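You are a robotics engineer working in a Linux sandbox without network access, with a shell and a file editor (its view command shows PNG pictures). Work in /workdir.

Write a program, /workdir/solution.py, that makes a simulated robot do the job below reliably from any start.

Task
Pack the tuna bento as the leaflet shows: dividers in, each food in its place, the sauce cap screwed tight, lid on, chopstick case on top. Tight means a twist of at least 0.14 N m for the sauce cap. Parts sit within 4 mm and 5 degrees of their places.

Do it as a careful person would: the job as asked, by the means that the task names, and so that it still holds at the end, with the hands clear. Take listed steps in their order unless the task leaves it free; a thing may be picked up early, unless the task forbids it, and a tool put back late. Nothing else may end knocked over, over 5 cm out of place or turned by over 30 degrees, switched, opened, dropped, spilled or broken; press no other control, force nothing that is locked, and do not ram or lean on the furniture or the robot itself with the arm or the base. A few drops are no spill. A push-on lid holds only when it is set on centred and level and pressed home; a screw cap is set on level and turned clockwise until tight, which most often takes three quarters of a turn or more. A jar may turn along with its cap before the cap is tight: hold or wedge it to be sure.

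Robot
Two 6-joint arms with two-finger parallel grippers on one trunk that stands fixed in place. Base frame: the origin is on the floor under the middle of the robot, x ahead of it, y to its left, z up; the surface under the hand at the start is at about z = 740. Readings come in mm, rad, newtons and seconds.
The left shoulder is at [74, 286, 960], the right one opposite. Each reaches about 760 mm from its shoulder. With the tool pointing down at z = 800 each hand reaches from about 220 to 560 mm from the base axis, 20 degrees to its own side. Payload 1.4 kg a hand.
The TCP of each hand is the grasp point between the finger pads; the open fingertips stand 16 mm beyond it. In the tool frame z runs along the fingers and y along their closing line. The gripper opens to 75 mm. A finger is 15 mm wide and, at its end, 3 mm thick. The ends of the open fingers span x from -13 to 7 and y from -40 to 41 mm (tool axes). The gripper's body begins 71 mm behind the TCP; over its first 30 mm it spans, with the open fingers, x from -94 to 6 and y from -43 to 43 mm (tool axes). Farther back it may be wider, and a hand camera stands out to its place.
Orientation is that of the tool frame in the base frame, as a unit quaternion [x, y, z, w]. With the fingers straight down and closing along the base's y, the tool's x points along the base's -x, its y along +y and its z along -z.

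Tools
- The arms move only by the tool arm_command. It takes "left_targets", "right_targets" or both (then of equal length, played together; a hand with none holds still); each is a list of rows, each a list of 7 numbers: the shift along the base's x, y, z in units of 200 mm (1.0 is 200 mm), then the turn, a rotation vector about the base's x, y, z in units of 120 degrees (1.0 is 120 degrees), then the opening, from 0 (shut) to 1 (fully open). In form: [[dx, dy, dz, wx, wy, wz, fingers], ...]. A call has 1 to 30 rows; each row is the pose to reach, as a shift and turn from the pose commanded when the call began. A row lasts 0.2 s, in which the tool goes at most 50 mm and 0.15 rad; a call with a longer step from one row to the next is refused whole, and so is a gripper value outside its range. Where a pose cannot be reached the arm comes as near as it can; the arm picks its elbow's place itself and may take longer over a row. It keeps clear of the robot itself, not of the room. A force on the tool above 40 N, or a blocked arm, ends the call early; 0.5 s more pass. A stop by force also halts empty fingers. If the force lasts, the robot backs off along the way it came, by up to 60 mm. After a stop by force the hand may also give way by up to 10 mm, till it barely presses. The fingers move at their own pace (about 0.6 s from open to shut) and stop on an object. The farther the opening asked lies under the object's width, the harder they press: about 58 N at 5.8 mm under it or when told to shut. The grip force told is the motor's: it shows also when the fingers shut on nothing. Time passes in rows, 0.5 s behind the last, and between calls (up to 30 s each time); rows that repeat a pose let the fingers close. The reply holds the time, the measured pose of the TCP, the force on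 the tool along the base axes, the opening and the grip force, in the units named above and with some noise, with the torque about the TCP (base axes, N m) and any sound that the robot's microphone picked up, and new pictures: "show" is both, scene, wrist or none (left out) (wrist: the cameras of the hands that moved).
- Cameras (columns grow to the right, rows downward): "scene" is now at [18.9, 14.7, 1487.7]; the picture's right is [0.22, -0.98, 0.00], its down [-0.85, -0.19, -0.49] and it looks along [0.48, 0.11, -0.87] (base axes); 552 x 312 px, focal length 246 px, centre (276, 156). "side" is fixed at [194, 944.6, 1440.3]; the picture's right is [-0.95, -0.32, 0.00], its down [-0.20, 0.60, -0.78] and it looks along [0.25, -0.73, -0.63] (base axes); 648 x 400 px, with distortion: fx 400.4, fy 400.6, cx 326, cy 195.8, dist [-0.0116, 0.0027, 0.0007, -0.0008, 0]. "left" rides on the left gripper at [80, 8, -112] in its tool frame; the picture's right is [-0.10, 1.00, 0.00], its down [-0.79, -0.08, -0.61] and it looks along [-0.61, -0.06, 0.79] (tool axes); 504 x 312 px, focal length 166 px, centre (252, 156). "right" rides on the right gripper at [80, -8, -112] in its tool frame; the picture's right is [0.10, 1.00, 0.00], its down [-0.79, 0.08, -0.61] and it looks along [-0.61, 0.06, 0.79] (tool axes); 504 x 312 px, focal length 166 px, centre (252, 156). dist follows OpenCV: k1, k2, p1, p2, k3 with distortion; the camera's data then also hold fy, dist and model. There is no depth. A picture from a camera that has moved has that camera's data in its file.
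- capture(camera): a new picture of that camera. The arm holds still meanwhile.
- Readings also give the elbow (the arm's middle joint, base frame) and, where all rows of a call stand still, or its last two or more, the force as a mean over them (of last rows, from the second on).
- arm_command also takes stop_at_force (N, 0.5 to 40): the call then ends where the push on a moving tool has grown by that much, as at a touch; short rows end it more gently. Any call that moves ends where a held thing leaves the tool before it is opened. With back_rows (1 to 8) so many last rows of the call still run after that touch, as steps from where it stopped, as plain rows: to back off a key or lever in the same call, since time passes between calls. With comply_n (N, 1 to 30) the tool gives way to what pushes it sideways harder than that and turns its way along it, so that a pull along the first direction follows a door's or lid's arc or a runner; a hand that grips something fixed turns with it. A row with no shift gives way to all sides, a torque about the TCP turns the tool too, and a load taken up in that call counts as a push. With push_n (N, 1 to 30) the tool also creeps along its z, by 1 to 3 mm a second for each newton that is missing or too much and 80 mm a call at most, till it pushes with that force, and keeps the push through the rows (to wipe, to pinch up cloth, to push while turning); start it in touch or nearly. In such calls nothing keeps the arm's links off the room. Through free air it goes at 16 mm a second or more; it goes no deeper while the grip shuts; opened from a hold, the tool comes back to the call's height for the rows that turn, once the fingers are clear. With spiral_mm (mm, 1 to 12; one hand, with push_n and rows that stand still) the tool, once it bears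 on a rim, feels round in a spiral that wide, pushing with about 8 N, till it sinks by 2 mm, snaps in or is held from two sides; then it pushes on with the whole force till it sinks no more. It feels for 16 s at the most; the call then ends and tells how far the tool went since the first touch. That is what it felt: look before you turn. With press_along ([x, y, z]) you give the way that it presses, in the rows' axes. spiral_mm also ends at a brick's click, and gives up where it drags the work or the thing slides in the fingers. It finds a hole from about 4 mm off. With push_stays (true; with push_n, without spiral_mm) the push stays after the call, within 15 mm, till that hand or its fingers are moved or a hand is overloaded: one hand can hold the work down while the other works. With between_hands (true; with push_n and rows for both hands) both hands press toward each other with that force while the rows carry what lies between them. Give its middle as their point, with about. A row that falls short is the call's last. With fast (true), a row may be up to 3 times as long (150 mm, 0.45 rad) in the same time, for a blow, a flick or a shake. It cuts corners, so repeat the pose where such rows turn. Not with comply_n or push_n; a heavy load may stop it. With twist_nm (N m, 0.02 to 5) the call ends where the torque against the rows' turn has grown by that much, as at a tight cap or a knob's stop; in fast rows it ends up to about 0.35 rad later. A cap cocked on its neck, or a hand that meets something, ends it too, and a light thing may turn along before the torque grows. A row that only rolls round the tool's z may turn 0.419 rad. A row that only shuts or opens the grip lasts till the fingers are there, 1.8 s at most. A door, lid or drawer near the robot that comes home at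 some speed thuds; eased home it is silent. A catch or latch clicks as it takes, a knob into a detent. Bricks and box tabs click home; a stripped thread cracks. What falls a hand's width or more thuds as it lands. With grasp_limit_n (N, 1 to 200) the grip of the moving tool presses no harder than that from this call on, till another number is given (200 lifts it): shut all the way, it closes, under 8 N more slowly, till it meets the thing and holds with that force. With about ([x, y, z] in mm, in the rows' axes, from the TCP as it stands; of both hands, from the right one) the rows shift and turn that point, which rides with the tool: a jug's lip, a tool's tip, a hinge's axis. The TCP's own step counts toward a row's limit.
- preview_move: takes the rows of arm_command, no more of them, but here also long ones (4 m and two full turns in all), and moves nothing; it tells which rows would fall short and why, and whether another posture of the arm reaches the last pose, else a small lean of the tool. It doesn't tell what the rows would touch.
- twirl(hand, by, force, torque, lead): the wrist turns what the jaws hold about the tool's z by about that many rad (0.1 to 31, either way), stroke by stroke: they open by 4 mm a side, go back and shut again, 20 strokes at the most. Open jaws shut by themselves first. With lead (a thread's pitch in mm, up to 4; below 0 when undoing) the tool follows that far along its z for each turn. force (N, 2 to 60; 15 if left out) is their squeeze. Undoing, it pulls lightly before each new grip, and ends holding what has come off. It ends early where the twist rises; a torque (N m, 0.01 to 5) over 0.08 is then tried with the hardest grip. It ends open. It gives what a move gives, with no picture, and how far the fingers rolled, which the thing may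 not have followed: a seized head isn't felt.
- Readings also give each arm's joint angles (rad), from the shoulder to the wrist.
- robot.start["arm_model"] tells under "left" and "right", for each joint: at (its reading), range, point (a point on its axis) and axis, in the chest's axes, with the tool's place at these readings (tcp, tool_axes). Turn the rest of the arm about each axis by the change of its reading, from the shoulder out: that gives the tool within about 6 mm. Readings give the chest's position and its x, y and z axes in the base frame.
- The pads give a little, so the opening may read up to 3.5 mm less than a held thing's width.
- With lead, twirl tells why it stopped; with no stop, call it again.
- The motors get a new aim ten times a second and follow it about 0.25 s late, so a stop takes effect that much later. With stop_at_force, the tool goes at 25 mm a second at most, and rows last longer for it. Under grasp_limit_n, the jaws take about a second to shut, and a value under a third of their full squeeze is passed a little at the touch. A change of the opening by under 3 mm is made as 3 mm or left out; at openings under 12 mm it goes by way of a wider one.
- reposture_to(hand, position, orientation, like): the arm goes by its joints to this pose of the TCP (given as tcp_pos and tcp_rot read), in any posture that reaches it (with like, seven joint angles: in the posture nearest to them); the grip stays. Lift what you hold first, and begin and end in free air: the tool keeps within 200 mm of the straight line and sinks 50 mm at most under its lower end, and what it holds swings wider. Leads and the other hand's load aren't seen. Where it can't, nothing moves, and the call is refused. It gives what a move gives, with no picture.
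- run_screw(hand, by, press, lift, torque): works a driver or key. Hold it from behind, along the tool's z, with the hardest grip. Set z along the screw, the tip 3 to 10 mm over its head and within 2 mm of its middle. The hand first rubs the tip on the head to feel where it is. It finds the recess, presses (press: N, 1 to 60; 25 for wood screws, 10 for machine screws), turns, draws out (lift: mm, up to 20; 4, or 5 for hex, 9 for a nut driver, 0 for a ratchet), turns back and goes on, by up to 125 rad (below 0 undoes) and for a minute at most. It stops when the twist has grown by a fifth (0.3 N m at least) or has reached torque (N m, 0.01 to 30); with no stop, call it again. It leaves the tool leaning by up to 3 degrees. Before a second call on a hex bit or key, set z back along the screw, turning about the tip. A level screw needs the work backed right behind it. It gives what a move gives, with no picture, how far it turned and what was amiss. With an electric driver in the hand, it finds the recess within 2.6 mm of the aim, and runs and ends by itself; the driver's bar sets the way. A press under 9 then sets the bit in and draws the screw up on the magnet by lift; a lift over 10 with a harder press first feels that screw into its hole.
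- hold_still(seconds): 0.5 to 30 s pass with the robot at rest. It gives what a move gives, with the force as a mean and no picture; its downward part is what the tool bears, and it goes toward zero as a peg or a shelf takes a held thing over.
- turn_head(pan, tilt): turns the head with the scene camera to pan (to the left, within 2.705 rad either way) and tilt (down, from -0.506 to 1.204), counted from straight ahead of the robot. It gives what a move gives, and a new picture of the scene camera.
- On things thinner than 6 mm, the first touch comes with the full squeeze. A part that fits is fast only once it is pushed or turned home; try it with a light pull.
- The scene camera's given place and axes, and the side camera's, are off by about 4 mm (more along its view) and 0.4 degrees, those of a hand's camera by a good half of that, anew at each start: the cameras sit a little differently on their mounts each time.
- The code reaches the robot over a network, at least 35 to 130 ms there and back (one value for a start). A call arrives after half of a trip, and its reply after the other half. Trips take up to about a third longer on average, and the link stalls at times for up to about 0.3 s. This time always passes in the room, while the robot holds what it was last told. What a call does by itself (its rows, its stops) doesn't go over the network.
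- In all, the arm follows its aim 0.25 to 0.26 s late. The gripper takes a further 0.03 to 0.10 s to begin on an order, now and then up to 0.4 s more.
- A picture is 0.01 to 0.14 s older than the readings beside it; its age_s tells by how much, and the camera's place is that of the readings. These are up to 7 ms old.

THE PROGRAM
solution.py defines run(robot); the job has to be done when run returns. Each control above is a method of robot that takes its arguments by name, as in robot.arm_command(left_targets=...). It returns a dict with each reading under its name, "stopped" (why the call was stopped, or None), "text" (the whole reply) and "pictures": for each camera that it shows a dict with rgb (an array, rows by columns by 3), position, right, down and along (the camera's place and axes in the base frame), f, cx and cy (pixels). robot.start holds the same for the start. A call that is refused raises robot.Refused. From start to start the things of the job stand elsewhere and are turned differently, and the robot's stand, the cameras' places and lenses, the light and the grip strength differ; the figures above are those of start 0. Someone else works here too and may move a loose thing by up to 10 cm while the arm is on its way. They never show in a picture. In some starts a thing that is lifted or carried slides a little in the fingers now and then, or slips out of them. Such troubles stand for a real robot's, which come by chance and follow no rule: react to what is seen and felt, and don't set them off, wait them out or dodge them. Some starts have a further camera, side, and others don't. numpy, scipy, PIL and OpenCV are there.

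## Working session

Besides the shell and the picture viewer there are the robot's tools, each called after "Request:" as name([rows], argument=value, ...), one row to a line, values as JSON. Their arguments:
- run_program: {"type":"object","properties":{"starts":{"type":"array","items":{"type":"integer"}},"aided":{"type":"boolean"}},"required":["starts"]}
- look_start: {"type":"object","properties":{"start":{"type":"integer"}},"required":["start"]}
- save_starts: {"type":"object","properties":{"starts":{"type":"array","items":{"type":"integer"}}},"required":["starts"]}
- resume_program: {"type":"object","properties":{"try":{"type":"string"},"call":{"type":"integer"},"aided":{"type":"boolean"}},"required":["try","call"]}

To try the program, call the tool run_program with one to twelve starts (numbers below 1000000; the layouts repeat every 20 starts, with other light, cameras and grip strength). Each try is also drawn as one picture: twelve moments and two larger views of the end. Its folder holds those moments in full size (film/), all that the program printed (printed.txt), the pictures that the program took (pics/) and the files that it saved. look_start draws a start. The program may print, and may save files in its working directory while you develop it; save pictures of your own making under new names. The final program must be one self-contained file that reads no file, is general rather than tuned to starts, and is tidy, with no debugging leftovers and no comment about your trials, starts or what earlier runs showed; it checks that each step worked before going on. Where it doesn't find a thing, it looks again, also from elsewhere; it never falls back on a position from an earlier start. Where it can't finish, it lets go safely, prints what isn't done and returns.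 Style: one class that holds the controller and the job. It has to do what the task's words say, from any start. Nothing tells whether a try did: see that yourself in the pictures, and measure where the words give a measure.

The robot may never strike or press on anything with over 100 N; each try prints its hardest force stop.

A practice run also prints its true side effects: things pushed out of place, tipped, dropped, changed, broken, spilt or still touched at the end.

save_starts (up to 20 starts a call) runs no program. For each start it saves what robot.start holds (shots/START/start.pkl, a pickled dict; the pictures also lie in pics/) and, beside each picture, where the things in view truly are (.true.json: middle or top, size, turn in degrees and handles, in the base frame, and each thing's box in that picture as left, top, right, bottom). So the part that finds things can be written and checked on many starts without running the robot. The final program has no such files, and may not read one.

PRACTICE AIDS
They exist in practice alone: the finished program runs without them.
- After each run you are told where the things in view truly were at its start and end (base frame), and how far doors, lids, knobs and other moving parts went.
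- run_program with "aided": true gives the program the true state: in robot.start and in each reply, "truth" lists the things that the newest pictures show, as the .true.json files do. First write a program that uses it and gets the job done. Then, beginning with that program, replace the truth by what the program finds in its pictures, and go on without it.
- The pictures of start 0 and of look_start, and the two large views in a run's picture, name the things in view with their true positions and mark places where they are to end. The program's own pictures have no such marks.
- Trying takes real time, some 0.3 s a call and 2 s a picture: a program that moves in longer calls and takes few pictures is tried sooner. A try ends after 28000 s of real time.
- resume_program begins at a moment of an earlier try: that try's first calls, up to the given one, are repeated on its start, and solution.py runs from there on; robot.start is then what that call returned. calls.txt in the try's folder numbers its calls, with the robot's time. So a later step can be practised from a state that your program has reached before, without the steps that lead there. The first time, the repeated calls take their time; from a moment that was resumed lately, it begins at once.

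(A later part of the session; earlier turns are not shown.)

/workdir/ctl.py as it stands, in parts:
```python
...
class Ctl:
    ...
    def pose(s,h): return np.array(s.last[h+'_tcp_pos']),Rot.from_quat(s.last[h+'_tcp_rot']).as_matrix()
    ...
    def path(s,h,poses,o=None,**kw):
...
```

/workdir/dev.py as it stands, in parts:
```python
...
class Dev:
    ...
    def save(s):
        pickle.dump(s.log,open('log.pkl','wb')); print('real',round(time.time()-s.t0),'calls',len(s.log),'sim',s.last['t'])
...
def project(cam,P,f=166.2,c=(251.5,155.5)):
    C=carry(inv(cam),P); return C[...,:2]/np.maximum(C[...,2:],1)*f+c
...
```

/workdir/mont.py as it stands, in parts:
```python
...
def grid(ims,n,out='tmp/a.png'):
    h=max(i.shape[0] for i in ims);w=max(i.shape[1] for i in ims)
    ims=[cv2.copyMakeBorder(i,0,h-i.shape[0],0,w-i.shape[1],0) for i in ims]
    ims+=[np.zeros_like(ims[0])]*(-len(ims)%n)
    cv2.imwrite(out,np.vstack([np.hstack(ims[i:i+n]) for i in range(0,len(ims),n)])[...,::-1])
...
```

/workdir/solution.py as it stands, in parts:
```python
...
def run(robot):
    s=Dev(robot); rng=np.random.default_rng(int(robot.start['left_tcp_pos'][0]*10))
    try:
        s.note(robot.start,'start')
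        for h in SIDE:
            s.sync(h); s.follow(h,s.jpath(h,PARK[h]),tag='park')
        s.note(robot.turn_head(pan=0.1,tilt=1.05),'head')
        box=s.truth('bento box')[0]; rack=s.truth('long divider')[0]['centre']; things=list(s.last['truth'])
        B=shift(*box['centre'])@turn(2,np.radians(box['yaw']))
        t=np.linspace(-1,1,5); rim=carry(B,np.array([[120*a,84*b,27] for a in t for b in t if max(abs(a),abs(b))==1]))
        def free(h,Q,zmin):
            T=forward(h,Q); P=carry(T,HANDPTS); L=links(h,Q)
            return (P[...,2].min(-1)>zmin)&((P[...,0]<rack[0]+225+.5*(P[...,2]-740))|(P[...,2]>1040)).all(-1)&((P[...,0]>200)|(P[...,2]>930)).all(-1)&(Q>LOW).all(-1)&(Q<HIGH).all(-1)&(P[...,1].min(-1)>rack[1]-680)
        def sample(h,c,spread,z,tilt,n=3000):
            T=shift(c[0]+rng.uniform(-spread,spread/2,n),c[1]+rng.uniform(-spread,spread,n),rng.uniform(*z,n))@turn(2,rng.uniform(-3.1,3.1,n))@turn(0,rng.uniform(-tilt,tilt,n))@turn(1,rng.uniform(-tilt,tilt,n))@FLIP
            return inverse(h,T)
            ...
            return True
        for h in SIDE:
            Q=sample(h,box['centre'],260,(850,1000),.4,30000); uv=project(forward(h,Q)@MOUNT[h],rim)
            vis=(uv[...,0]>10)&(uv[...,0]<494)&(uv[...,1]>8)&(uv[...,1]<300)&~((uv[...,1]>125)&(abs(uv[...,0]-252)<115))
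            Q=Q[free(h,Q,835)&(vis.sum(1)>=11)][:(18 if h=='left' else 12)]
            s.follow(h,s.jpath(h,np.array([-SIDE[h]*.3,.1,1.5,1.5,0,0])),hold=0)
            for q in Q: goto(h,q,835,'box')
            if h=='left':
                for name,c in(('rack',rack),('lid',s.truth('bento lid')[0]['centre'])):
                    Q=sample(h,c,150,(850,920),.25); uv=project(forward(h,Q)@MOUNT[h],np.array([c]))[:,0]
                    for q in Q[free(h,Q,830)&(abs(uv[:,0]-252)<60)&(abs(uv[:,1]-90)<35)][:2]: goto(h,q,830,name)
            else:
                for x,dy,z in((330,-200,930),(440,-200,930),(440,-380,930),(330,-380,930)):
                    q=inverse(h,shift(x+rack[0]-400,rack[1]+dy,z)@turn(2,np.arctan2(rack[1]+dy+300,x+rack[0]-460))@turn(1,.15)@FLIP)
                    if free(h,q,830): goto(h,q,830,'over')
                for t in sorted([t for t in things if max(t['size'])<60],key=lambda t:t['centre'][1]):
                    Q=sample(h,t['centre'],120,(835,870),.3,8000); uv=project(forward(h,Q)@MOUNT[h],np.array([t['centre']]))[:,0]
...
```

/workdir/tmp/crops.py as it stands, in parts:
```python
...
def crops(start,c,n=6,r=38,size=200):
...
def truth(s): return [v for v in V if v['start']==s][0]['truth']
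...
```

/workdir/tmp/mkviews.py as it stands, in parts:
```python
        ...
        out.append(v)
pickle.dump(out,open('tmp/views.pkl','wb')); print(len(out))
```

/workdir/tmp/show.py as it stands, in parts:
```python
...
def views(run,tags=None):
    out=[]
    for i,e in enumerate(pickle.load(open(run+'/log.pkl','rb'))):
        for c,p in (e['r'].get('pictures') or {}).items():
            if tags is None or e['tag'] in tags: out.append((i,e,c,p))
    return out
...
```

View /workdir/tmp/a.png

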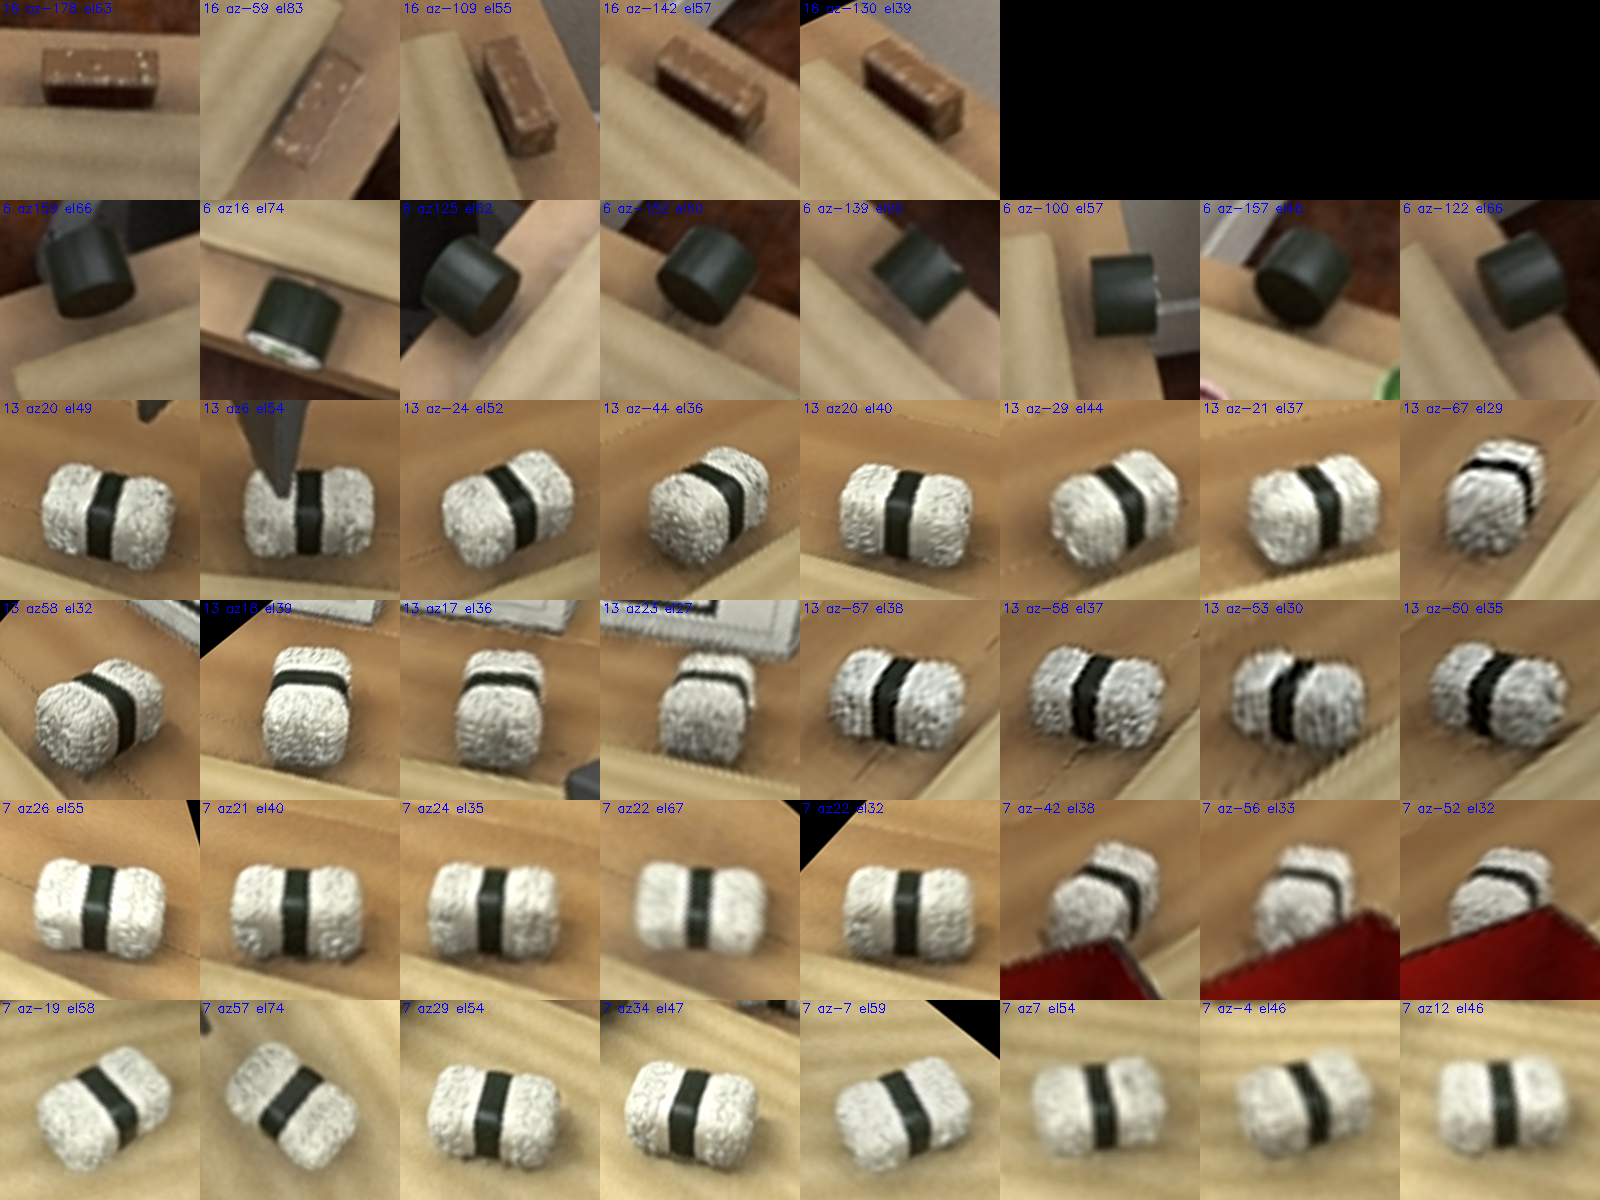

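```bash
cd /workdir; cat > tmp/findpc.py <<'E'
import sys; sys.path.insert(0,'/workdir/tmp')
from crops import *
res={}
for s in sorted({v['start'] for v in V}):
    tr=truth(s); rack=tr['long divider'][0]['centre']
    gx,gy=np.meshgrid(np.arange(rack[0]-140,rack[0]+260,2.),np.arange(rack[1]-520,rack[1]-100,2.)); res[s]={}
    for name,z in(('cap',760),('pot',778)):
        acc=0;cnt=0
        for v in V:
            if v['start']!=s or not(v['tag'] in('over','food','head')): continue
            im=v['pic']['rgb'].astype('f4')+5; R,G,B=np.moveaxis(im,-1,0); m=np.percentile(G,75)
            F=(B<.5*G)&(G>.72*R)&(G>.8*m) if name=='cap' else (R<.55*m)&(G<.42*m)&(R>1.08*G)
            P=np.c_[gx.ravel(),gy.ravel(),np.full(gx.size,z)]; uv=project(v['T'],P,v['pic']['f'],(v['pic']['cx']-.5,155.5)).astype('f4').reshape(*gx.shape,2)
            ok=np.ones(F.shape,'f4')
            if v['cam']!='scene': ok[125:,130:375]=0
            acc=acc+cv2.remap(F*ok,uv[...,0],uv[...,1],1); cnt=cnt+cv2.remap(ok,uv[...,0],uv[...,1],1)
        S=cv2.GaussianBlur(acc/(cnt+.3),(0,0),5)-.7*cv2.GaussianBlur(acc/(cnt+.3),(0,0),14)
        for ts in tr.values():
            for t in ts: S[np.hypot(gx-t['centre'][0],gy-t['centre'][1])<32]=0
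        k=S.argmax(); res[s][name]=np.array([gx.flat[k],gy.flat[k],z-(5 if name=='cap' else 12)]); print(s,name,res[s][name]-[rack[0],rack[1],0],S.max().round(2),end='; ')
pickle.dump(res,open('tmp/potcap.pkl','wb'))
ims=[]
for s in res: ims+=crops(s,res[s]['pot'],4,size=160)+crops(s,res[s]['cap'],1,size=160)
grid(ims,10)
E
python tmp/findpc.py
```

```text
0 cap [ -58. -414.  755.] 0.64; 0 pot [  44. -126.  766.] 0.38; 2 cap [ -78. -324.  755.] 0.5; 2 pot [-118. -128.  766.] 0.47; 3 cap [   0. -334.  755.] 0.26; 3 pot [-100. -248.  766.] 0.53; 5 cap [-122. -226.  755.] 0.17; 5 pot [-128. -290.  766.] 0.53; 6 cap [ -50. -130.  755.] 0.47; 6 pot [ -60. -202.  766.] 0.44; 7 cap [ -64. -164.  755.] 0.42; 7 pot [ -96. -398.  766.] 0.56; 9 cap [-108. -298.  755.] 0.6; 9 pot [ 194. -102.  766.] 0.39; 11 cap [ 138. -370.  755.] 0.23; 11 pot [  22. -440.  766.] 0.49; 13 cap [ -84. -116.  755.] 0.37; 13 pot [ -90. -194.  766.] 0.46; 16 cap [-124. -152.  755.] 0.57; 16 pot [   4. -234.  766.] 0.57; 18 cap [ -54. -152.  755.] 0.47; 18 pot [ -68. -470.  766.] 0.35; 19 cap [-116. -300.  755.] 0.6; 19 pot [ 188. -102.  766.] 0.41; 
```

View /workdir/tmp/a.png

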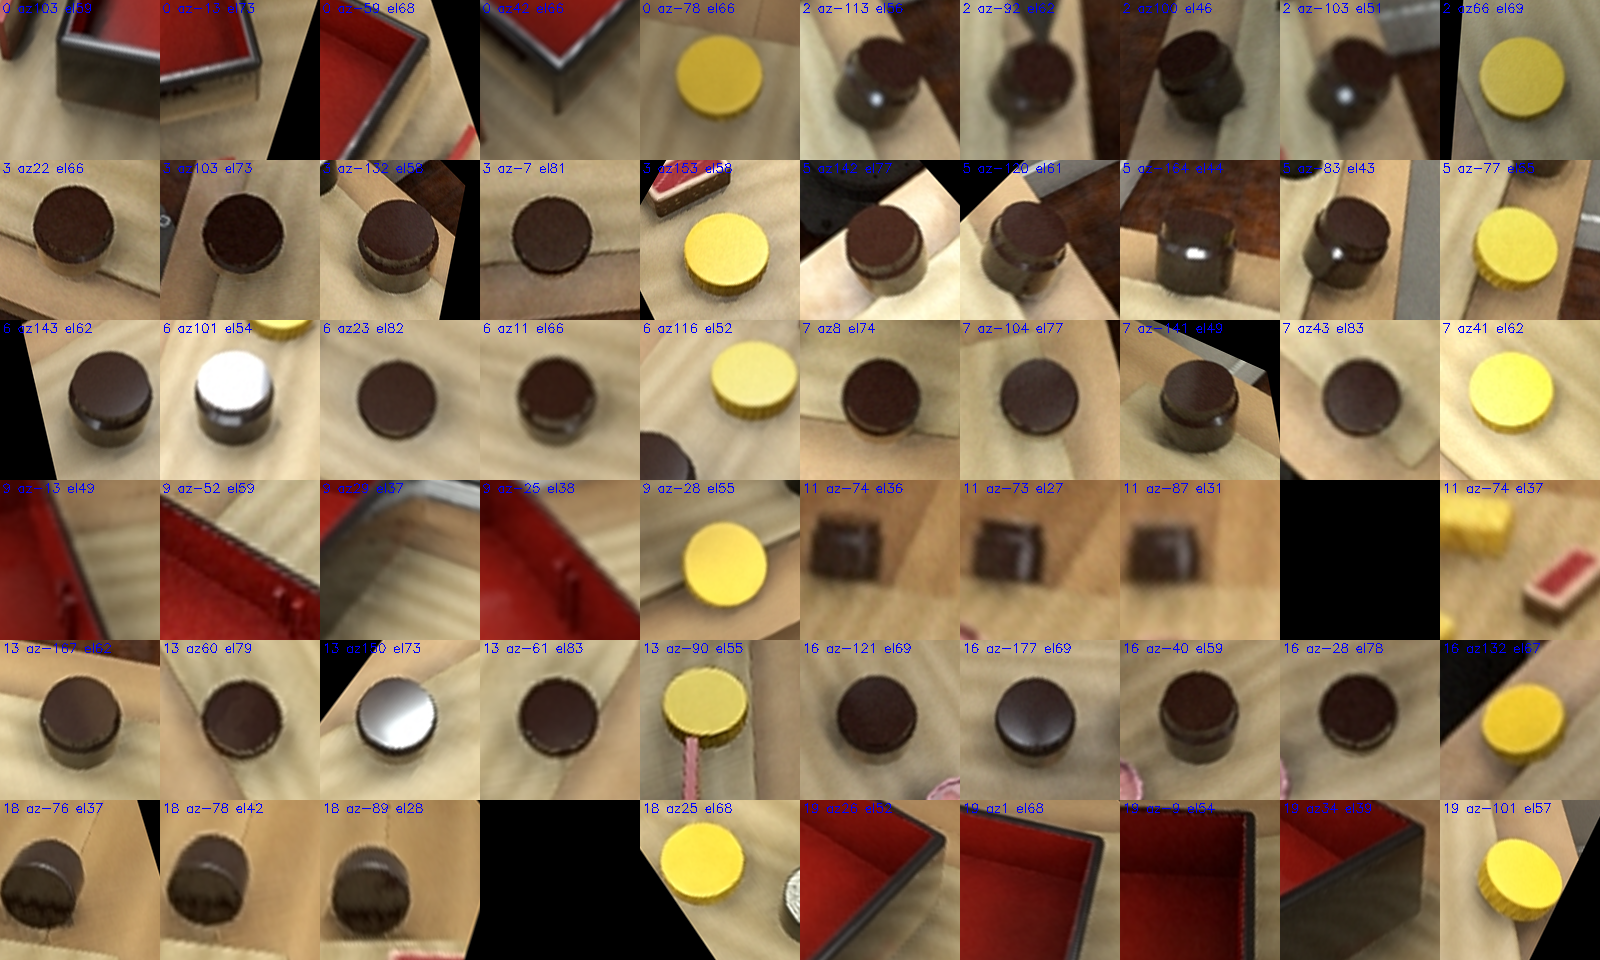

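```bash
cd /workdir; cat > tmp/crops2.py <<'E'
import sys; sys.path.insert(0,'/workdir/tmp')
from crops import *
ims=[]
for name in('seared tuna slice','omelette slice','cucumber roll','bean cup','ginger cup'):
    for s in (3,7,13,16): ims+=crops(s,np.array(truth(s)[name][-1]['centre']),2,r=33)
grid(ims,8)
E
python tmp/crops2.py
```

```text
(no output)
```

View /workdir/tmp/a.png

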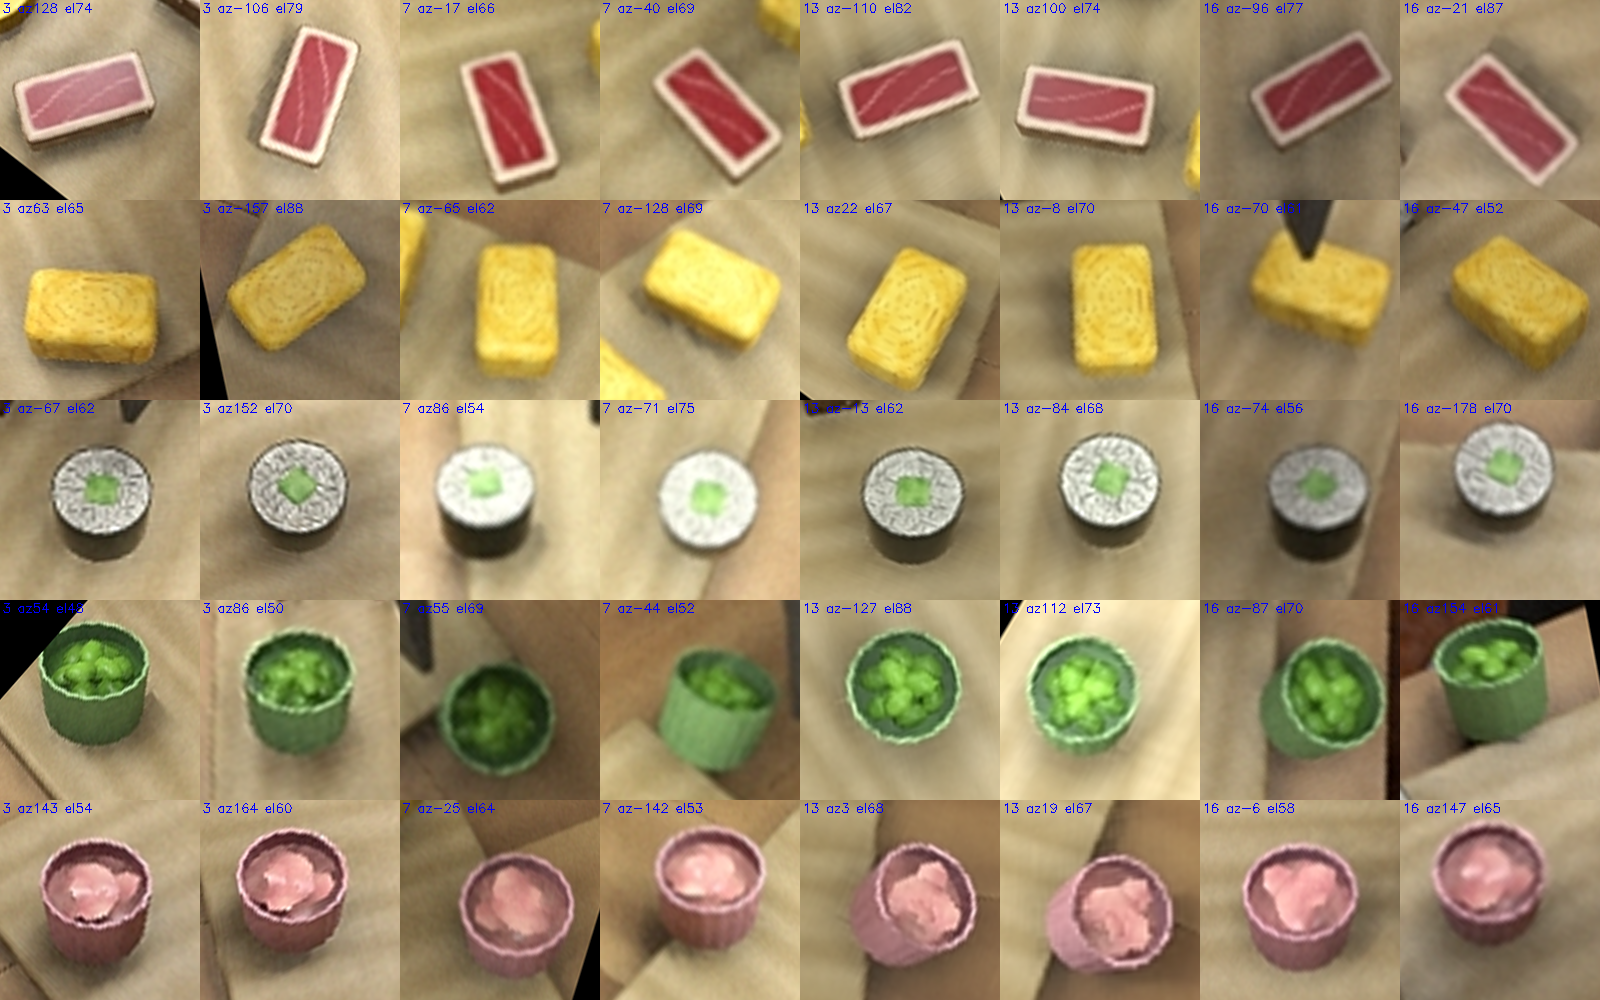

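```bash
cd /workdir; cat > src/00_head.py <<'E'
"""Packs the tuna bento as its leaflet shows.

The left arm assembles; the right arm hands it the things that lie beyond its reach.  The arms' readings
are a few degrees off, so one Kalman filter estimates their errors together with the places of all things,
from the edges of known shapes in the hand cameras' pictures.  Lengths are in mm, angles in rad.
"""
from types import SimpleNamespace

import cv2
import numpy as np
from numpy.linalg import inv, norm
from scipy.spatial.transform import Rotation

DEG = np.pi / 180
TABLE_Z, BOARD_Z = 740.0, 750.0


# ---------------------------------------------------------------- rigid poses (4 x 4, any leading axes)

def shift(x=0.0, y=0.0, z=0.0):
    out = np.zeros(np.broadcast(x, y, z).shape + (4, 4)) + np.eye(4)
    out[..., 0, 3], out[..., 1, 3], out[..., 2, 3] = x, y, z
    return out


def turn(axis, angle):
    a, b = (axis + 1) % 3, (axis + 2) % 3
    out = np.zeros(np.shape(angle) + (4, 4)) + np.eye(4)
    out[..., a, a] = out[..., b, b] = np.cos(angle)
    out[..., b, a], out[..., a, b] = np.sin(angle), -np.sin(angle)
    return out


def twist(step):
    """The pose for a shift and a rotation vector."""
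    step = np.array(step, float)
    out = shift(step[..., 0], step[..., 1], step[..., 2])
    spin = Rotation.from_rotvec(step[..., 3:].reshape(-1, 3))
    out[..., :3, :3] = spin.as_matrix().reshape(step.shape[:-1] + (3, 3))
    return out


def untwist(pose):
    spin = Rotation.from_matrix(pose[..., :3, :3].reshape(-1, 3, 3)).as_rotvec()
    return np.concatenate([pose[..., :3, 3], spin.reshape(pose.shape[:-2] + (3,))], -1)


def carry(pose, points):
    return points @ np.swapaxes(pose[..., :3, :3], -1, -2) + pose[..., None, :3, 3]


def unit(vectors):
    return vectors / (norm(vectors, axis=-1, keepdims=True) + 1e-9)


def yaw_of(pose):
    return np.arctan2(pose[..., 1, 0] - pose[..., 0, 1], pose[..., 0, 0] + pose[..., 1, 1])


def tilt_of(pose):
    return np.arccos(np.clip(pose[..., 2, 2], -1, 1))


def wrap(angle, period=2 * np.pi):
    return (angle + period / 2) % period - period / 2


def grid(*axes):
    """All combinations of the axes' values, one flat array for each axis."""
    return [values.ravel() for values in np.meshgrid(*axes, indexing='ij')]


E
cat > src/05_arm.py <<'E'
# ---------------------------------------------------------------- the arm

SIDE = {'left': 1, 'right': -1}
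JOINT_LOW = np.array([-2.0, -1.3, 0.45, -1.47, -1.4, -1.99])
JOINT_HIGH = np.array([2.0, 1.9, 2.9, 1.49, 1.4, 1.99])
FLIP = np.diag([-1.0, 1, -1, 1])
CAMERA_MOUNT = {'left': twist([79.5, 8.0, -111.5, -0.4964, -0.5476, 1.6019]),
                'right': twist([79.5, -7.7, -112.0, -0.5334, -0.4840, 1.4158])}


def links(hand, q):
    """Poses of shoulder, elbow, pitch joint, wrist and tool."""
    q = np.moveaxis(np.asarray(q), -1, 0)
    shoulder = shift(60, 300 * SIDE[hand], 960) @ turn(2, q[0]) @ shift(20)
    elbow = shoulder @ turn(1, q[1]) @ shift(z=264)
    pitch = elbow @ turn(1, q[2] - np.pi / 2) @ shift(245, 0, 60)
    wrist = pitch @ turn(1, q[3] - np.pi / 2) @ shift(z=-74)
    tool = wrist @ turn(0, q[4]) @ turn(2, q[5]) @ FLIP @ shift(44, 0, 166.3)
    return shoulder, elbow, pitch, wrist, tool


def forward(hand, q):
    return links(hand, q)[-1]


def inverse(hand, tool):
    """Joint angles for a tool pose; one that is too far gives an elbow angle below its range."""
    wrist = shift(-60, -300 * SIDE[hand], -960) @ tool @ shift(-44, 0, -166.3) @ FLIP
    pan = np.arctan2(wrist[..., 1, 3], wrist[..., 0, 3])
    m = turn(2, -pan) @ wrist
    pitch = np.arctan2(m[..., 0, 2], m[..., 2, 2])
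    out, up = m[..., 0, 3] - 20 + 74 * np.sin(pitch), m[..., 2, 3] + 74 * np.cos(pitch)
    span, upper, fore = np.hypot(out, up), 264.0, np.hypot(245, 60)
    lift = np.arctan2(out, up) - np.arccos(np.clip((upper**2 + span**2 - fore**2) / (2 * upper * span), -1, 1))
    bend = np.arccos(np.clip((span**2 - upper**2 - fore**2) / (2 * upper * fore), -1, 1)) + np.arctan2(60, 245)
    return np.stack([pan, lift, bend, pitch + np.pi - lift - bend, -np.arcsin(np.clip(m[..., 1, 2], -1, 1)),
                     np.arctan2(m[..., 1, 0], m[..., 1, 1])], -1)


def joint_margin(q):
    return np.minimum(q - JOINT_LOW, JOINT_HIGH - q).min(-1)


def gravity_load(hand, q):
    """Torque of the arm's own weight on each joint, N m."""
    shoulder, elbow, pitch, _, tool = links(hand, q)
    base = inv(shoulder)
    elbow, pitch, gripper = base @ elbow, base @ pitch, base @ tool @ shift(-34, 0, -116)
    at_pitch = 0.0108 * (gripper - pitch)[..., 0, 3]
    at_elbow = at_pitch + 0.02 * (pitch - elbow)[..., 0, 3]
    none = 0 * at_pitch
    return np.stack([none, at_elbow + 0.032 * elbow[..., 0, 3], at_elbow, at_pitch,
                     -0.0108 * gripper[..., 1, 3], none], -1)


def friction_lag(hand, q):
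    """How far each joint comes to rest behind its command."""
    return (np.array([5.5, 6, 6, 10, 14.5, 13]) + np.array([0, 2, 1.3, 0, 0, 0]) * abs(gravity_load(hand, q))) / 1e3


# An arm's errors, six numbers each: joint offset, sag per N m, play, wander, camera mount, arm base.
ERROR_MEAN = DEG * np.array([[0] * 6, [0, 0.03, 0, 0.4, 0.05, 0], [0.16, 0.07, 0.04, 0.04, 0.09, 0.08],
                             [0] * 6, [0] * 6, [0] * 6]).ravel()
ERROR_SPREAD = np.r_[DEG * np.array([1.2, 1.8, 1.8, 2.8, 2.2, 2.5, 0, 0.08, 0.15, 0.3, 0.4, 0]),
                     DEG * np.array([0.05] * 6 + [0.1, 0.12, 0.14, 0.2, 0.2, 0.2]),
                     [1.6, 1.3, 2.0], [0.25 * DEG] * 3, [2.5, 2.5, 2.0], [0.35 * DEG] * 3]
WANDER = slice(18, 24)


def true_tool(hand, q, slack, errors):
    """The tool's pose at these readings; slack tells at which end of its play each joint stands."""
    offset, sag, play, wander, _, base = np.moveaxis(errors.reshape(errors.shape[:-1] + (6, 6)), -2, 0)
    load = gravity_load(hand, q)
    droop = sag * load + np.array([0, 0, 0, 0.08, 0.08, 0]) * DEG * np.tanh(load / 0.08)
    foot = shift(60, 300 * SIDE[hand], 900)
    return foot @ twist(base) @ inv(foot) @ forward(hand, q + offset + droop - play * slack + wander)


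def true_mount(hand, errors):
    return CAMERA_MOUNT[hand] @ twist(errors[..., 24:30])


def finger_points(opening, step):
    """Points on the edges of both fingers, in the tool's frame."""
    height = np.r_[np.arange(0, 48, step), 48, 60, 73, 87]
    front = np.interp(height, [0, 8, 16, 29, 43, 87], [-8, -11, -14, -22, -35, -78])
    rear = np.interp(height, [0, 8, 16], [4, 6, 7])
    thick = np.interp(height, [0, 12, 43, 87], [3, 3.7, 10, 21])
    half = opening / 2 + 0 * height
    lines = [(front, half), (front, half + 3), ((front + rear) / 2, half + thick), (rear, half + thick), (rear, half)]
    one = np.vstack([np.c_[x, y, 16 - height] for x, y in lines])
    return np.stack([one, one * [1, -1, 1]])


BODY_POINTS = np.vstack([np.c_[tuple(grid(np.linspace(-94, 6, 6), np.linspace(-46, 46, 5), [-71, -101]))],
                         np.c_[tuple(grid([-84, -44, -4], [-40, 0, 40], [-140, -180, -220]))],
                         np.c_[tuple(grid([35, 65, 90, 112], [-30, 0, 30], [-96, -150]))]])


E
cat > src/10_shapes.py <<'E'
# ---------------------------------------------------------------- shapes

MATERIALS = ['board', 'table', 'floor', 'grey', 'red', 'black', 'brown', 'flesh', 'fat', 'crust', 'yellow',
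             'white', 'green', 'pink']


def solid(rings, place=np.eye(4), traced=None):
    """Faces and edges of a stack of rounded rectangles.

    A ring is (half x, half y, corner radius, z, material up to the next ring).  traced names the rings
    whose edges are to be looked for; without it, all edges are.
    """
    angle = (np.arange(4)[:, None] + np.linspace(0, 1, 7)).ravel() * np.pi / 2
    corner = np.repeat([[1, 1], [-1, 1], [-1, -1], [1, -1]], 7, 0)
    rim = np.c_[np.cos(angle), np.sin(angle)]
    nodes = np.array([carry(place, np.c_[corner * [x - r, y - r] + r * rim, np.full(28, z)])
                      for x, y, r, z, _ in rings])
    after = np.roll(nodes, -1, 1)
    faces = np.stack([nodes[:-1], after[:-1], after[1:], nodes[1:]], 2).reshape(-1, 4, 3)
    index = np.arange(len(faces)).reshape(-1, 28)
    area = norm(np.cross(faces[:, 2] - faces[:, 0], faces[:, 3] - faces[:, 1]), axis=1) / 2
    pairs = [(nodes[k, j], after[k, j], index[k - 1, j], index[k, j])
             for k in traced or range(1, len(rings) - 1) for j in range(28)]
    for k, band in enumerate(index if traced is None else []):
        wide = [j for j in range(28) if area[band[j]] > 1e-6]
        pairs += [(nodes[k, j], nodes[k + 1, j], band[before], band[j]) for before, j in zip(np.roll(wide, 1), wide)]
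    pairs = [pair for pair in pairs if area[list(pair[2:])].min() > 1e-6]
    return SimpleNamespace(faces=faces, area=area, ends=np.array([pair[:2] for pair in pairs]).reshape(-1, 2, 3),
                           sides=np.array([pair[2:] for pair in pairs], int).reshape(-1, 2),
                           material=np.repeat([MATERIALS.index(ring[4]) for ring in rings[:-1]], 28))


def block(x, y, r, z, material, place=np.eye(4), bevel=0.0):
    """A block of one material about its middle, by its half sizes."""
    wall = [(x, y, r, -z, material), (x, y, r, z - bevel, material)]
    top = [(x - bevel, y - bevel, max(r - bevel, 0), z, material)] if bevel else []
    return solid([(0, 0, 0, -z, material)] + wall + top + [(0, 0, 0, z, material)], place)


def disc(*profile):
    return solid([(r, r, r, z, material) for r, z, material in profile])


def shape(solids, half, period, boxes=None, count=420):
    """A thing's looks and bulk.  period is the turn about z after which it looks the same (0: any turn);
    boxes, as (middle, half sizes), stand for it where it hides or blocks something."""
    start = np.cumsum([0] + [len(part.faces) for part in solids])
    faces, area, material = (np.concatenate([getattr(part, key) for part in solids])
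                             for key in ('faces', 'area', 'material'))
    normal = unit(np.cross(faces[:, 2] - faces[:, 0], faces[:, 3] - faces[:, 1]))
    pick = np.searchsorted(np.cumsum(area), (np.arange(count) + 0.5) / count * area.sum())
    u, v = (np.arange(count) * np.array([[0.7549], [0.5698]]) % 1)[..., None]
    a, b, c, d = np.moveaxis(faces[pick], 1, 0)
    near, far = norm(b - a, axis=1, keepdims=True), norm(c - d, axis=1, keepdims=True)
    v = v * (near + far) / (near + np.sqrt(near**2 + v * (far**2 - near**2)) + 1e-9)
    return SimpleNamespace(
        half=np.array(half, float), period=period, boxes=np.array(boxes or [((0, 0, 0), half)], float),
        normal=normal, middle=faces.mean(1), material=material, ends=np.concatenate([part.ends for part in solids]),
        sides=np.concatenate([part.sides + first for part, first in zip(solids, start)]),
        points=(1 - v) * (a + u * (b - a)) + v * (d + u * (c - d)), face=pick, patch=area.sum() / count)


def frame_boxes(x, y, wall, low, high):
    z, half = (low + high) / 2, (high - low) / 2
    return ([((0, side * (y - wall / 2), z), (x, wall / 2, half)) for side in (-1, 1)]
            + [((side * (x - wall / 2), 0, z), (wall / 2, y, half)) for side in (-1, 1)])


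def cup(material):
    return shape([disc((0, -13, material), (16.3, -13, material), (17.5, 13, material), (0, 13, material))],
                 (17.5, 17.5, 13), 0)


def rice_ball():
    end = [(0, 0, 0, 24), (7, 6, 5, 24), (12, 11, 8, 22), (14.7, 13.7, 9.5, 18), (15.5, 14.5, 10, 12),
           (14.8, 13.8, 10, 5)]
    rings = [(x, y, r, -z) for x, y, r, z in end] + end[::-1]
    return shape([solid([ring + ('black' if k == 5 else 'white',) for k, ring in enumerate(rings)],
                        turn(0, np.pi / 2))], (15.5, 24, 14.5), np.pi)


SHAPES = {
    'box': shape([solid([(123.5, 88, 3, -27.5, 'black'), (123.5, 88, 3, 27.5, 'black'), (119.4, 83.6, 0, 27.5, 'red'),
                         (119.4, 83.6, 0, -21.5, 'red'), (0, 0, 0, -21.5, 'red')], traced=[2])],
                 (123.5, 88, 27.5), np.pi,
                 frame_boxes(123.5, 88, 4, -27.5, 27.5) + [((0, 0, -24.5), (123.5, 88, 3))], 900),
    'long divider': shape([block(117.5, 2.5, 0, 17, 'red')], (117.5, 2.5, 17), np.pi),
    'short divider': shape([block(82, 2.5, 0, 17, 'red')], (82, 2.5, 17), np.pi),
    'tuna': shape([solid([(0, 0, 0, -8, 'crust'), (11, 22, 2, -8, 'crust'), (11, 22, 2, 8, 'fat'),
                          (7.5, 18.5, 0.5, 8, 'flesh'), (0, 0, 0, 8, 'flesh')])], (11, 22, 8), np.pi),
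    'omelette': shape([block(13, 21, 5, 11, 'yellow', bevel=1.5)], (13, 21, 11), np.pi),
    'rice ball': rice_ball(),
    'roll': shape([disc((0, -12, 'black'), (16, -12, 'black'), (16, 12, 'white'), (5.5, 12, 'green'),
                        (0, 12, 'green'))], (16, 16, 12), 0),
    'bean cup': cup('green'),
    'ginger cup': cup('pink'),
    'pot': shape([disc((0, -17, 'brown'), (18, -17, 'brown'), (18, 7, 'brown'), (16, 9, 'brown'), (16, 17, 'brown'),
                       (0, 17, 'brown'))], (18, 18, 17), 0),
    'cap': shape([block(20, 20, 20, 5.5, 'yellow')], (20, 20, 5.5), 0),
    'case': shape([block(100, 11, 2, 9, 'red', bevel=1.5)], (100, 11, 9), np.pi),
}


E
cat > build.sh <<'E'
#!/bin/bash
# ./build.sh            -> final solution.py ; ./build.sh exp/NAME.py -> solution.py with dev harness
cd /workdir; cat src/[0-8]*.py > lib.py
if [ -z "$1" ]; then cat lib.py src/90_run.py > solution.py
elif [ "$1" != lib ]; then (echo "import os; os.environ['OMP_NUM_THREADS']=os.environ['OPENBLAS_NUM_THREADS']='1'"; cat lib.py harness.py "$1") > solution.py; fi
E
chmod +x build.sh; ./build.sh lib
cat > tmp/colours.py <<'E'
import sys,pickle; sys.path.insert(0,'/workdir')
from lib import *
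np.set_printoptions(precision=2,suppress=True,linewidth=170)
V=pickle.load(open('tmp/views.pkl','rb')); PC=pickle.load(open('tmp/potcap.pkl','rb'))
NAME={'bento box':'box','seared tuna slice':'tuna','omelette slice':'omelette','cucumber roll':'roll','bento lid':'lid'}
def proj(v,P):
    C=carry(inv(v['T']),P); return C[:,:2]/np.maximum(C[:,2:],1)*v['pic']['f']+[v['pic']['cx']-.5,155.5]
def things(v):
    out=[]
    for n,ts in v['truth'].items():
        for t in ts: out.append((NAME.get(n,n),shift(*t['centre'])@turn(2,t['yaw']*DEG),t['tilt']))
    s=v['start']
    if s in(3,6,7,13,16): out.append(('pot',shift(*PC[s]['pot'][:2],767),0))
    if s in(0,2,3,6,7,13,18): out.append(('cap',shift(*PC[s]['cap'][:2],755.5),0))
    return out
rows=[]; rng=np.random.default_rng(0)
for k,v in enumerate(V):
    if v['tag']=='start' or v['cam']=='left' and v['start'] in(0,): continue
    im=v['pic']['rgb']; H,W=im.shape[:2]; lab=np.full((H,W),-1,np.int16); rack=v['truth']['long divider'][0]['centre']; cam=v['T'][:3,3]
    yy,xx=np.mgrid[:H,:W]; d=np.stack([(xx-v['pic']['cx']+.5)/v['pic']['f'],(yy-155.5)/v['pic']['f'],np.ones((H,W))],-1)@v['T'][:3,:3].T
    P=cam+d*((745-cam[2])/np.minimum(d[...,2:],-1e-3)); x,y=P[...,0]-rack[0],P[...,1]-rack[1]
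    lab[(x>-90)&(x<200)&(y>-415)&(y<110)]=0; lab[(x>-125)&(x<500)&(y>-680)&((y<-450)|((x>240)&(y<-230)))]=1
    if v['cam']!='scene': lab[(x<-175)&(P[...,0]>230)&(y>-600)&(y<500)]=2
    else: lab[(P[...,0]<150)&(P[...,0]>80)&(abs(P[...,1])<200)]=3
    T=[t for t in things(v)]; T.sort(key=lambda t:-norm(t[1][:3,3]-cam))
    for s in('pot','cap'): T.insert(0,('x',shift(*PC[v['start']][s]),90))
    for n,M,tilt in T:
        half=SHAPES[n].half if n in SHAPES else np.array([124,90,12] if n=='lid' else [25,25,25]); c=np.c_[tuple(grid(*[[-h-4,h+4] for h in half]))]
        if (carry(inv(v['T'])@M,c)[:,2]<10).any(): continue
        if n not in SHAPES or tilt>3: cv2.fillConvexPoly(lab,cv2.convexHull(proj(v,carry(M,c)).astype('i4')),-1); continue
        S=SHAPES[n]; l=np.full((H,W),-1,np.int16); vis=((cam-carry(M,S.middle))*(S.normal@M[:3,:3].T)).sum(1)>0
        pts=carry(M,S.points); uv=proj(v,pts); ok=vis[S.face]
        hull=cv2.convexHull(uv.astype('i4')); m=np.zeros((H,W),'u1'); cv2.fillConvexPoly(m,hull,1); lab[cv2.dilate(m,np.ones((5,5)))>0]=-1; m=cv2.erode(m,np.ones((3,3)) if 'div' in n else np.ones((5,5)))
        if n=='box':
            m2=np.zeros((H,W),'u1'); cv2.fillConvexPoly(m2,proj(v,carry(M,np.array([[-115,-79,27],[115,-79,27],[115,79,27],[-115,79,27.]]))).astype('i4'),1); lab[m2>0]=MATERIALS.index('red'); continue
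        if norm(M[:3,3]-cam)>(330 if n in('tuna','roll','rice ball') or 'div' in n else 900): continue
        u=uv[ok].round().astype(int); g=(u[:,0]>=0)&(u[:,0]<W)&(u[:,1]>=0)&(u[:,1]<H); u=u[g]; mat=S.material[S.face][ok][g]; g=(m[u[:,1],u[:,0]]>0)|(n=='tuna'); lab[u[g,1],u[g,0]]=mat[g]
    if v['cam']!='scene': lab[125:,130:375]=-1; lab[190:]=-1
    b=im[lab==0]
    if len(b)<300: continue
    for m in range(len(MATERIALS)):
        px=im[lab==m]; px=px[rng.permutation(len(px))[:150]]
        rows.append(np.c_[px,np.tile([m,k,v['start'],['left','right','scene'].index(v['cam']),*np.median(b,0),im.mean()],(len(px),1))])
R=np.vstack(rows); np.save('tmp/px.npy',R); print(np.bincount(R[:,3].astype(int)))
for s in np.unique(R[:,5]):
    o=[]
    for c in range(3):
        r=R[(R[:,5]==s)&(R[:,6]==c)]; r=r[np.unique(r[:,4],return_index=True)[1]]
        if len(r): f=np.c_[np.log(r[:,7]/r[:,8]),np.log(r[:,9]/r[:,8]),r[:,8],r[:,10]]; o.append(f'{f.mean(0)}+-{f.std(0)}')
    print(int(s),*o[:2],o[-1][:30])
E
python tmp/colours.py
```

```text
[72600 54057 19325  3600 58105  6360  6116 10295  7512 13763 24019  9596  9127 11793]
0 [  0.11  -0.26 144.6   93.27]+-[ 0.01  0.03 17.87  8.49] [  0.14  -0.28 154.    95.6 ]+-[0.   0.   0.   0.03] [  0.14  -0.28 154.    95.6 ]+
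2 [  0.04  -0.2  168.5  116.47]+-[ 0.01  0.03 18.21 13.12] [  0.05  -0.21 126.15  83.45]+-[ 0.01  0.04 13.92  8.03] [  0.02  -0.24 154.    96.11]+
3 [  0.27  -0.29 128.89  93.88]+-[ 0.57  0.1  33.28  8.88] [  0.13  -0.28 165.62 101.67]+-[ 0.01  0.02 20.99 12.23] [  0.13  -0.31 147.    98.23]+
5 [  0.09  -0.29 199.33 114.2 ]+-[ 0.01  0.02 13.07 12.79] [  0.08  -0.25 202.08 117.44]+-[ 0.01  0.02 14.21 10.3 ] [  0.09  -0.26 225.   123.62]+
6 [  0.08  -0.25 177.16 117.18]+-[ 0.01  0.03 22.99 15.27] [  0.11  -0.25 163.96 109.11]+-[ 0.01  0.02 10.89 10.11] [  0.09  -0.27 168.   111.35]+
7 [  0.11  -0.28 163.5  111.1 ]+-[ 0.01  0.02 11.32 12.78] [  0.1   -0.29 184.74 118.45]+-[ 0.    0.02 14.59 10.95] [  0.08  -0.31 183.5  126.52]+
9 [  0.08  -0.22 154.67 100.02]+-[ 0.01  0.02 11.79 11.9 ] [  0.09  -0.23 174.82 108.8 ]+-[ 0.    0.02 11.31 10.07] [  0.08  -0.22 189.   118.45]+
11 [  0.17  -0.34 165.9  110.33]+-[ 0.01  0.02 14.52 14.01] [  0.14  -0.34 195.   133.15]+-[0.   0.   0.   0.13] [  0.14  -0.34 195.   133.15]+
13 [  0.09  -0.25 137.28  93.37]+-[ 0.01  0.04 16.71  8.83] [  0.1   -0.28 171.7  115.53]+-[ 0.01  0.03 20.52 12.15] [  0.12  -0.32 158.   103.55]+
16 [  0.09  -0.26 140.47  86.63]+-[ 0.01  0.02 12.05  7.88] [  0.12  -0.27 146.93  97.53]+-[ 0.01  0.02 12.56 10.06] [  0.13  -0.28 152.    99.41]+
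18 [  0.1   -0.29 174.76 121.61]+-[ 0.01  0.03 16.31 15.79] [  0.1   -0.34 163.   102.28]+-[0.   0.   0.   0.27] [  0.1   -0.34 163.   102.28]+
19 [  0.13  -0.3  121.35  81.93]+-[ 0.01  0.03 14.62 10.39] [  0.12  -0.28 154.76  97.86]+-[ 0.01  0.02  9.35 10.37] [  0.14  -0.31 160.   106.05]+
```

```bash
cd /workdir; cat > tmp/colfit.py <<'E'
import sys; sys.path.insert(0,'/workdir')
from lib import *
np.set_printoptions(precision=2,suppress=True,linewidth=190)
R=np.load('tmp/px.npy'); R=R[abs(np.log(R[:,7]/R[:,8])-.1)<.12]; lab=R[:,3].astype(int)
def feat(rgb):
    s=rgb.sum(-1)+30; return np.stack([np.log(s/480),(rgb[...,0]-rgb[...,1])/s,(rgb[...,1]-rgb[...,2])/s],-1)
def fit(X,nu=5):
    m=np.median(X,0);C=np.cov(X.T)
    for i in range(25):
        d=((X-m)@inv(C)*(X-m)).sum(1); w=(nu+3)/(nu+d); m=w@X/w.sum(); C=((X-m)*w[:,None]).T@(X-m)/len(X)
    return m,C
def ll(X,m,C,nu=5): return -(nu+3)/2*np.log1p(((X-m)@inv(C)*(X-m)).sum(1)/nu)-.5*np.log(np.linalg.det(C))
wb=R[:,7:10]/R[:,8:9]/[1.105,1,.765]
for name,rgb in(('raw',R[:,:3]),('mean',R[:,:3]/wb*105/R[:,10:]),('board',R[:,:3]/wb*162/R[:,8:9])):
    X=feat(rgb); F=[fit(X[lab==m]) for m in range(len(MATERIALS))]; L=np.array([ll(X,*f) for f in F]).T; p=L.argmax(1)
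    print(name,np.array([(p[lab==m]==m).mean() for m in range(len(F))]))
for m,(mu,C) in enumerate(F):
    print(MATERIALS[m].ljust(7),(np.bincount(p[lab==m],minlength=len(F))/(lab==m).sum()*100).round().astype(int),mu*100,np.sqrt(np.diag(C))*100,(C/np.sqrt(np.outer(np.diag(C),np.diag(C))))[[0,0,1],[1,2,2]])
import cv2
im=np.full((600,1500,3),255,'u1'); g=np.random.default_rng(0)
for m in range(len(F)):
    i=g.choice(np.where(lab==m)[0],2500); x=X[i]; c=np.clip(rgb[i],0,255)*.9
    for (u,v) in((x[:,1]*700+150,450-x[:,2]*1100),(x[:,0]*250+1350,480-x[:,1]*650)):
        u=np.clip(u,0,1498).astype(int);v=np.clip(v,0,598).astype(int); im[v,u]=c; im[v+1,u]=c
        cv2.putText(im,MATERIALS[m],(int(np.median(u)),int(np.median(v))),0,.45,(0,0,255))
cv2.imwrite('tmp/a.png',im[...,::-1])
E
python tmp/colfit.py
```

```text
raw [0.85 0.84 0.66 0.96 0.92 0.62 0.61 0.66 0.18 0.5  0.93 0.73 0.85 0.83]
mean [0.93 0.91 0.69 1.   0.93 0.64 0.67 0.68 0.23 0.59 0.93 0.75 0.85 0.84]
board [0.92 0.91 0.7  1.   0.93 0.65 0.65 0.68 0.27 0.65 0.93 0.75 0.85 0.85]
board   [92  0  0  0  0  1  0  0  1  5  0  0  0  0] [2.92 3.38 7.59] [9.8  0.45 0.74] [-0.42 -0.27  0.65]
table   [ 0 91  0  0  0  0  1  0  0  2  0  5  0  0] [-24.24   8.29  10.11] [12.81  1.25  1.16] [-0.64 -0.35  0.7 ]
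floor   [ 0  0 70  1  0  8 12  0  0  0  0 10  0  0] [-94.78  12.88   7.35] [41.52  7.63  3.48] [-0.48 -0.36  0.93]
grey    [  0   0   0 100   0   0   0   0   0   0   0   0   0   0] [-47.29  -1.39  -1.73] [9.13 0.41 0.48] [0.13 0.22 0.27]
red     [ 0  0  2  0 93  0  0  2  1  0  0  0  0  1] [-76.68  52.49   3.95] [25.03  6.37  0.76] [-0.65  0.02  0.26]
black   [ 4  0  1  0  0 65  2  0  0  9  0 18  1  0] [-80.59   2.54   7.65] [62.53  2.01  3.62] [-0.49 -0.86  0.75]
brown   [ 1  2 11  4  0  5 65  0  0  8  0  4  0  0] [-105.85    9.58    6.32] [35.68  4.76  2.99] [-0.79 -0.46  0.33]
flesh   [ 3  0  0  0  0  0  0 68 14  5  0  0  0  9] [-36.32  23.22   0.09] [26.33 10.32  1.97] [-0.91  0.61 -0.79]
fat     [19  0  0  0  0  1  1 17 27 28  0  0  0  7] [-6.52  6.61  4.51] [25.19  5.88  2.6 ] [-0.54 -0.28 -0.56]
crust   [10  1  0  0  0  5  3  3 12 65  0  1  0  1] [-37.6    5.5    7.45] [38.49  2.64  2.75] [-0.79 -0.92  0.68]
yellow  [ 5  0  0  0  0  0  0  0  0  1 93  0  0  0] [-2.85  5.48 20.65] [26.33  2.39  3.79] [-0.78 -0.2   0.54]
white   [ 2  0  0  0  0 10  0  0  3  2  0 75  7  0] [17.49 -0.18  2.08] [18.43  0.9   1.43] [-0.37 -0.59 -0.14]
green   [ 1  0  0  0  0  1  0  0  4  2  0  6 85  0] [-41.46  -9.73  18.95] [28.04  4.6   6.99] [ 0.3  -0.41 -0.91]
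pink    [ 2  0  2  0  0  0  1  1  5  4  0  0  0 85] [-10.15  11.07   0.73] [27.79  2.13  1.47] [-0.57 -0.31 -0.16]
```

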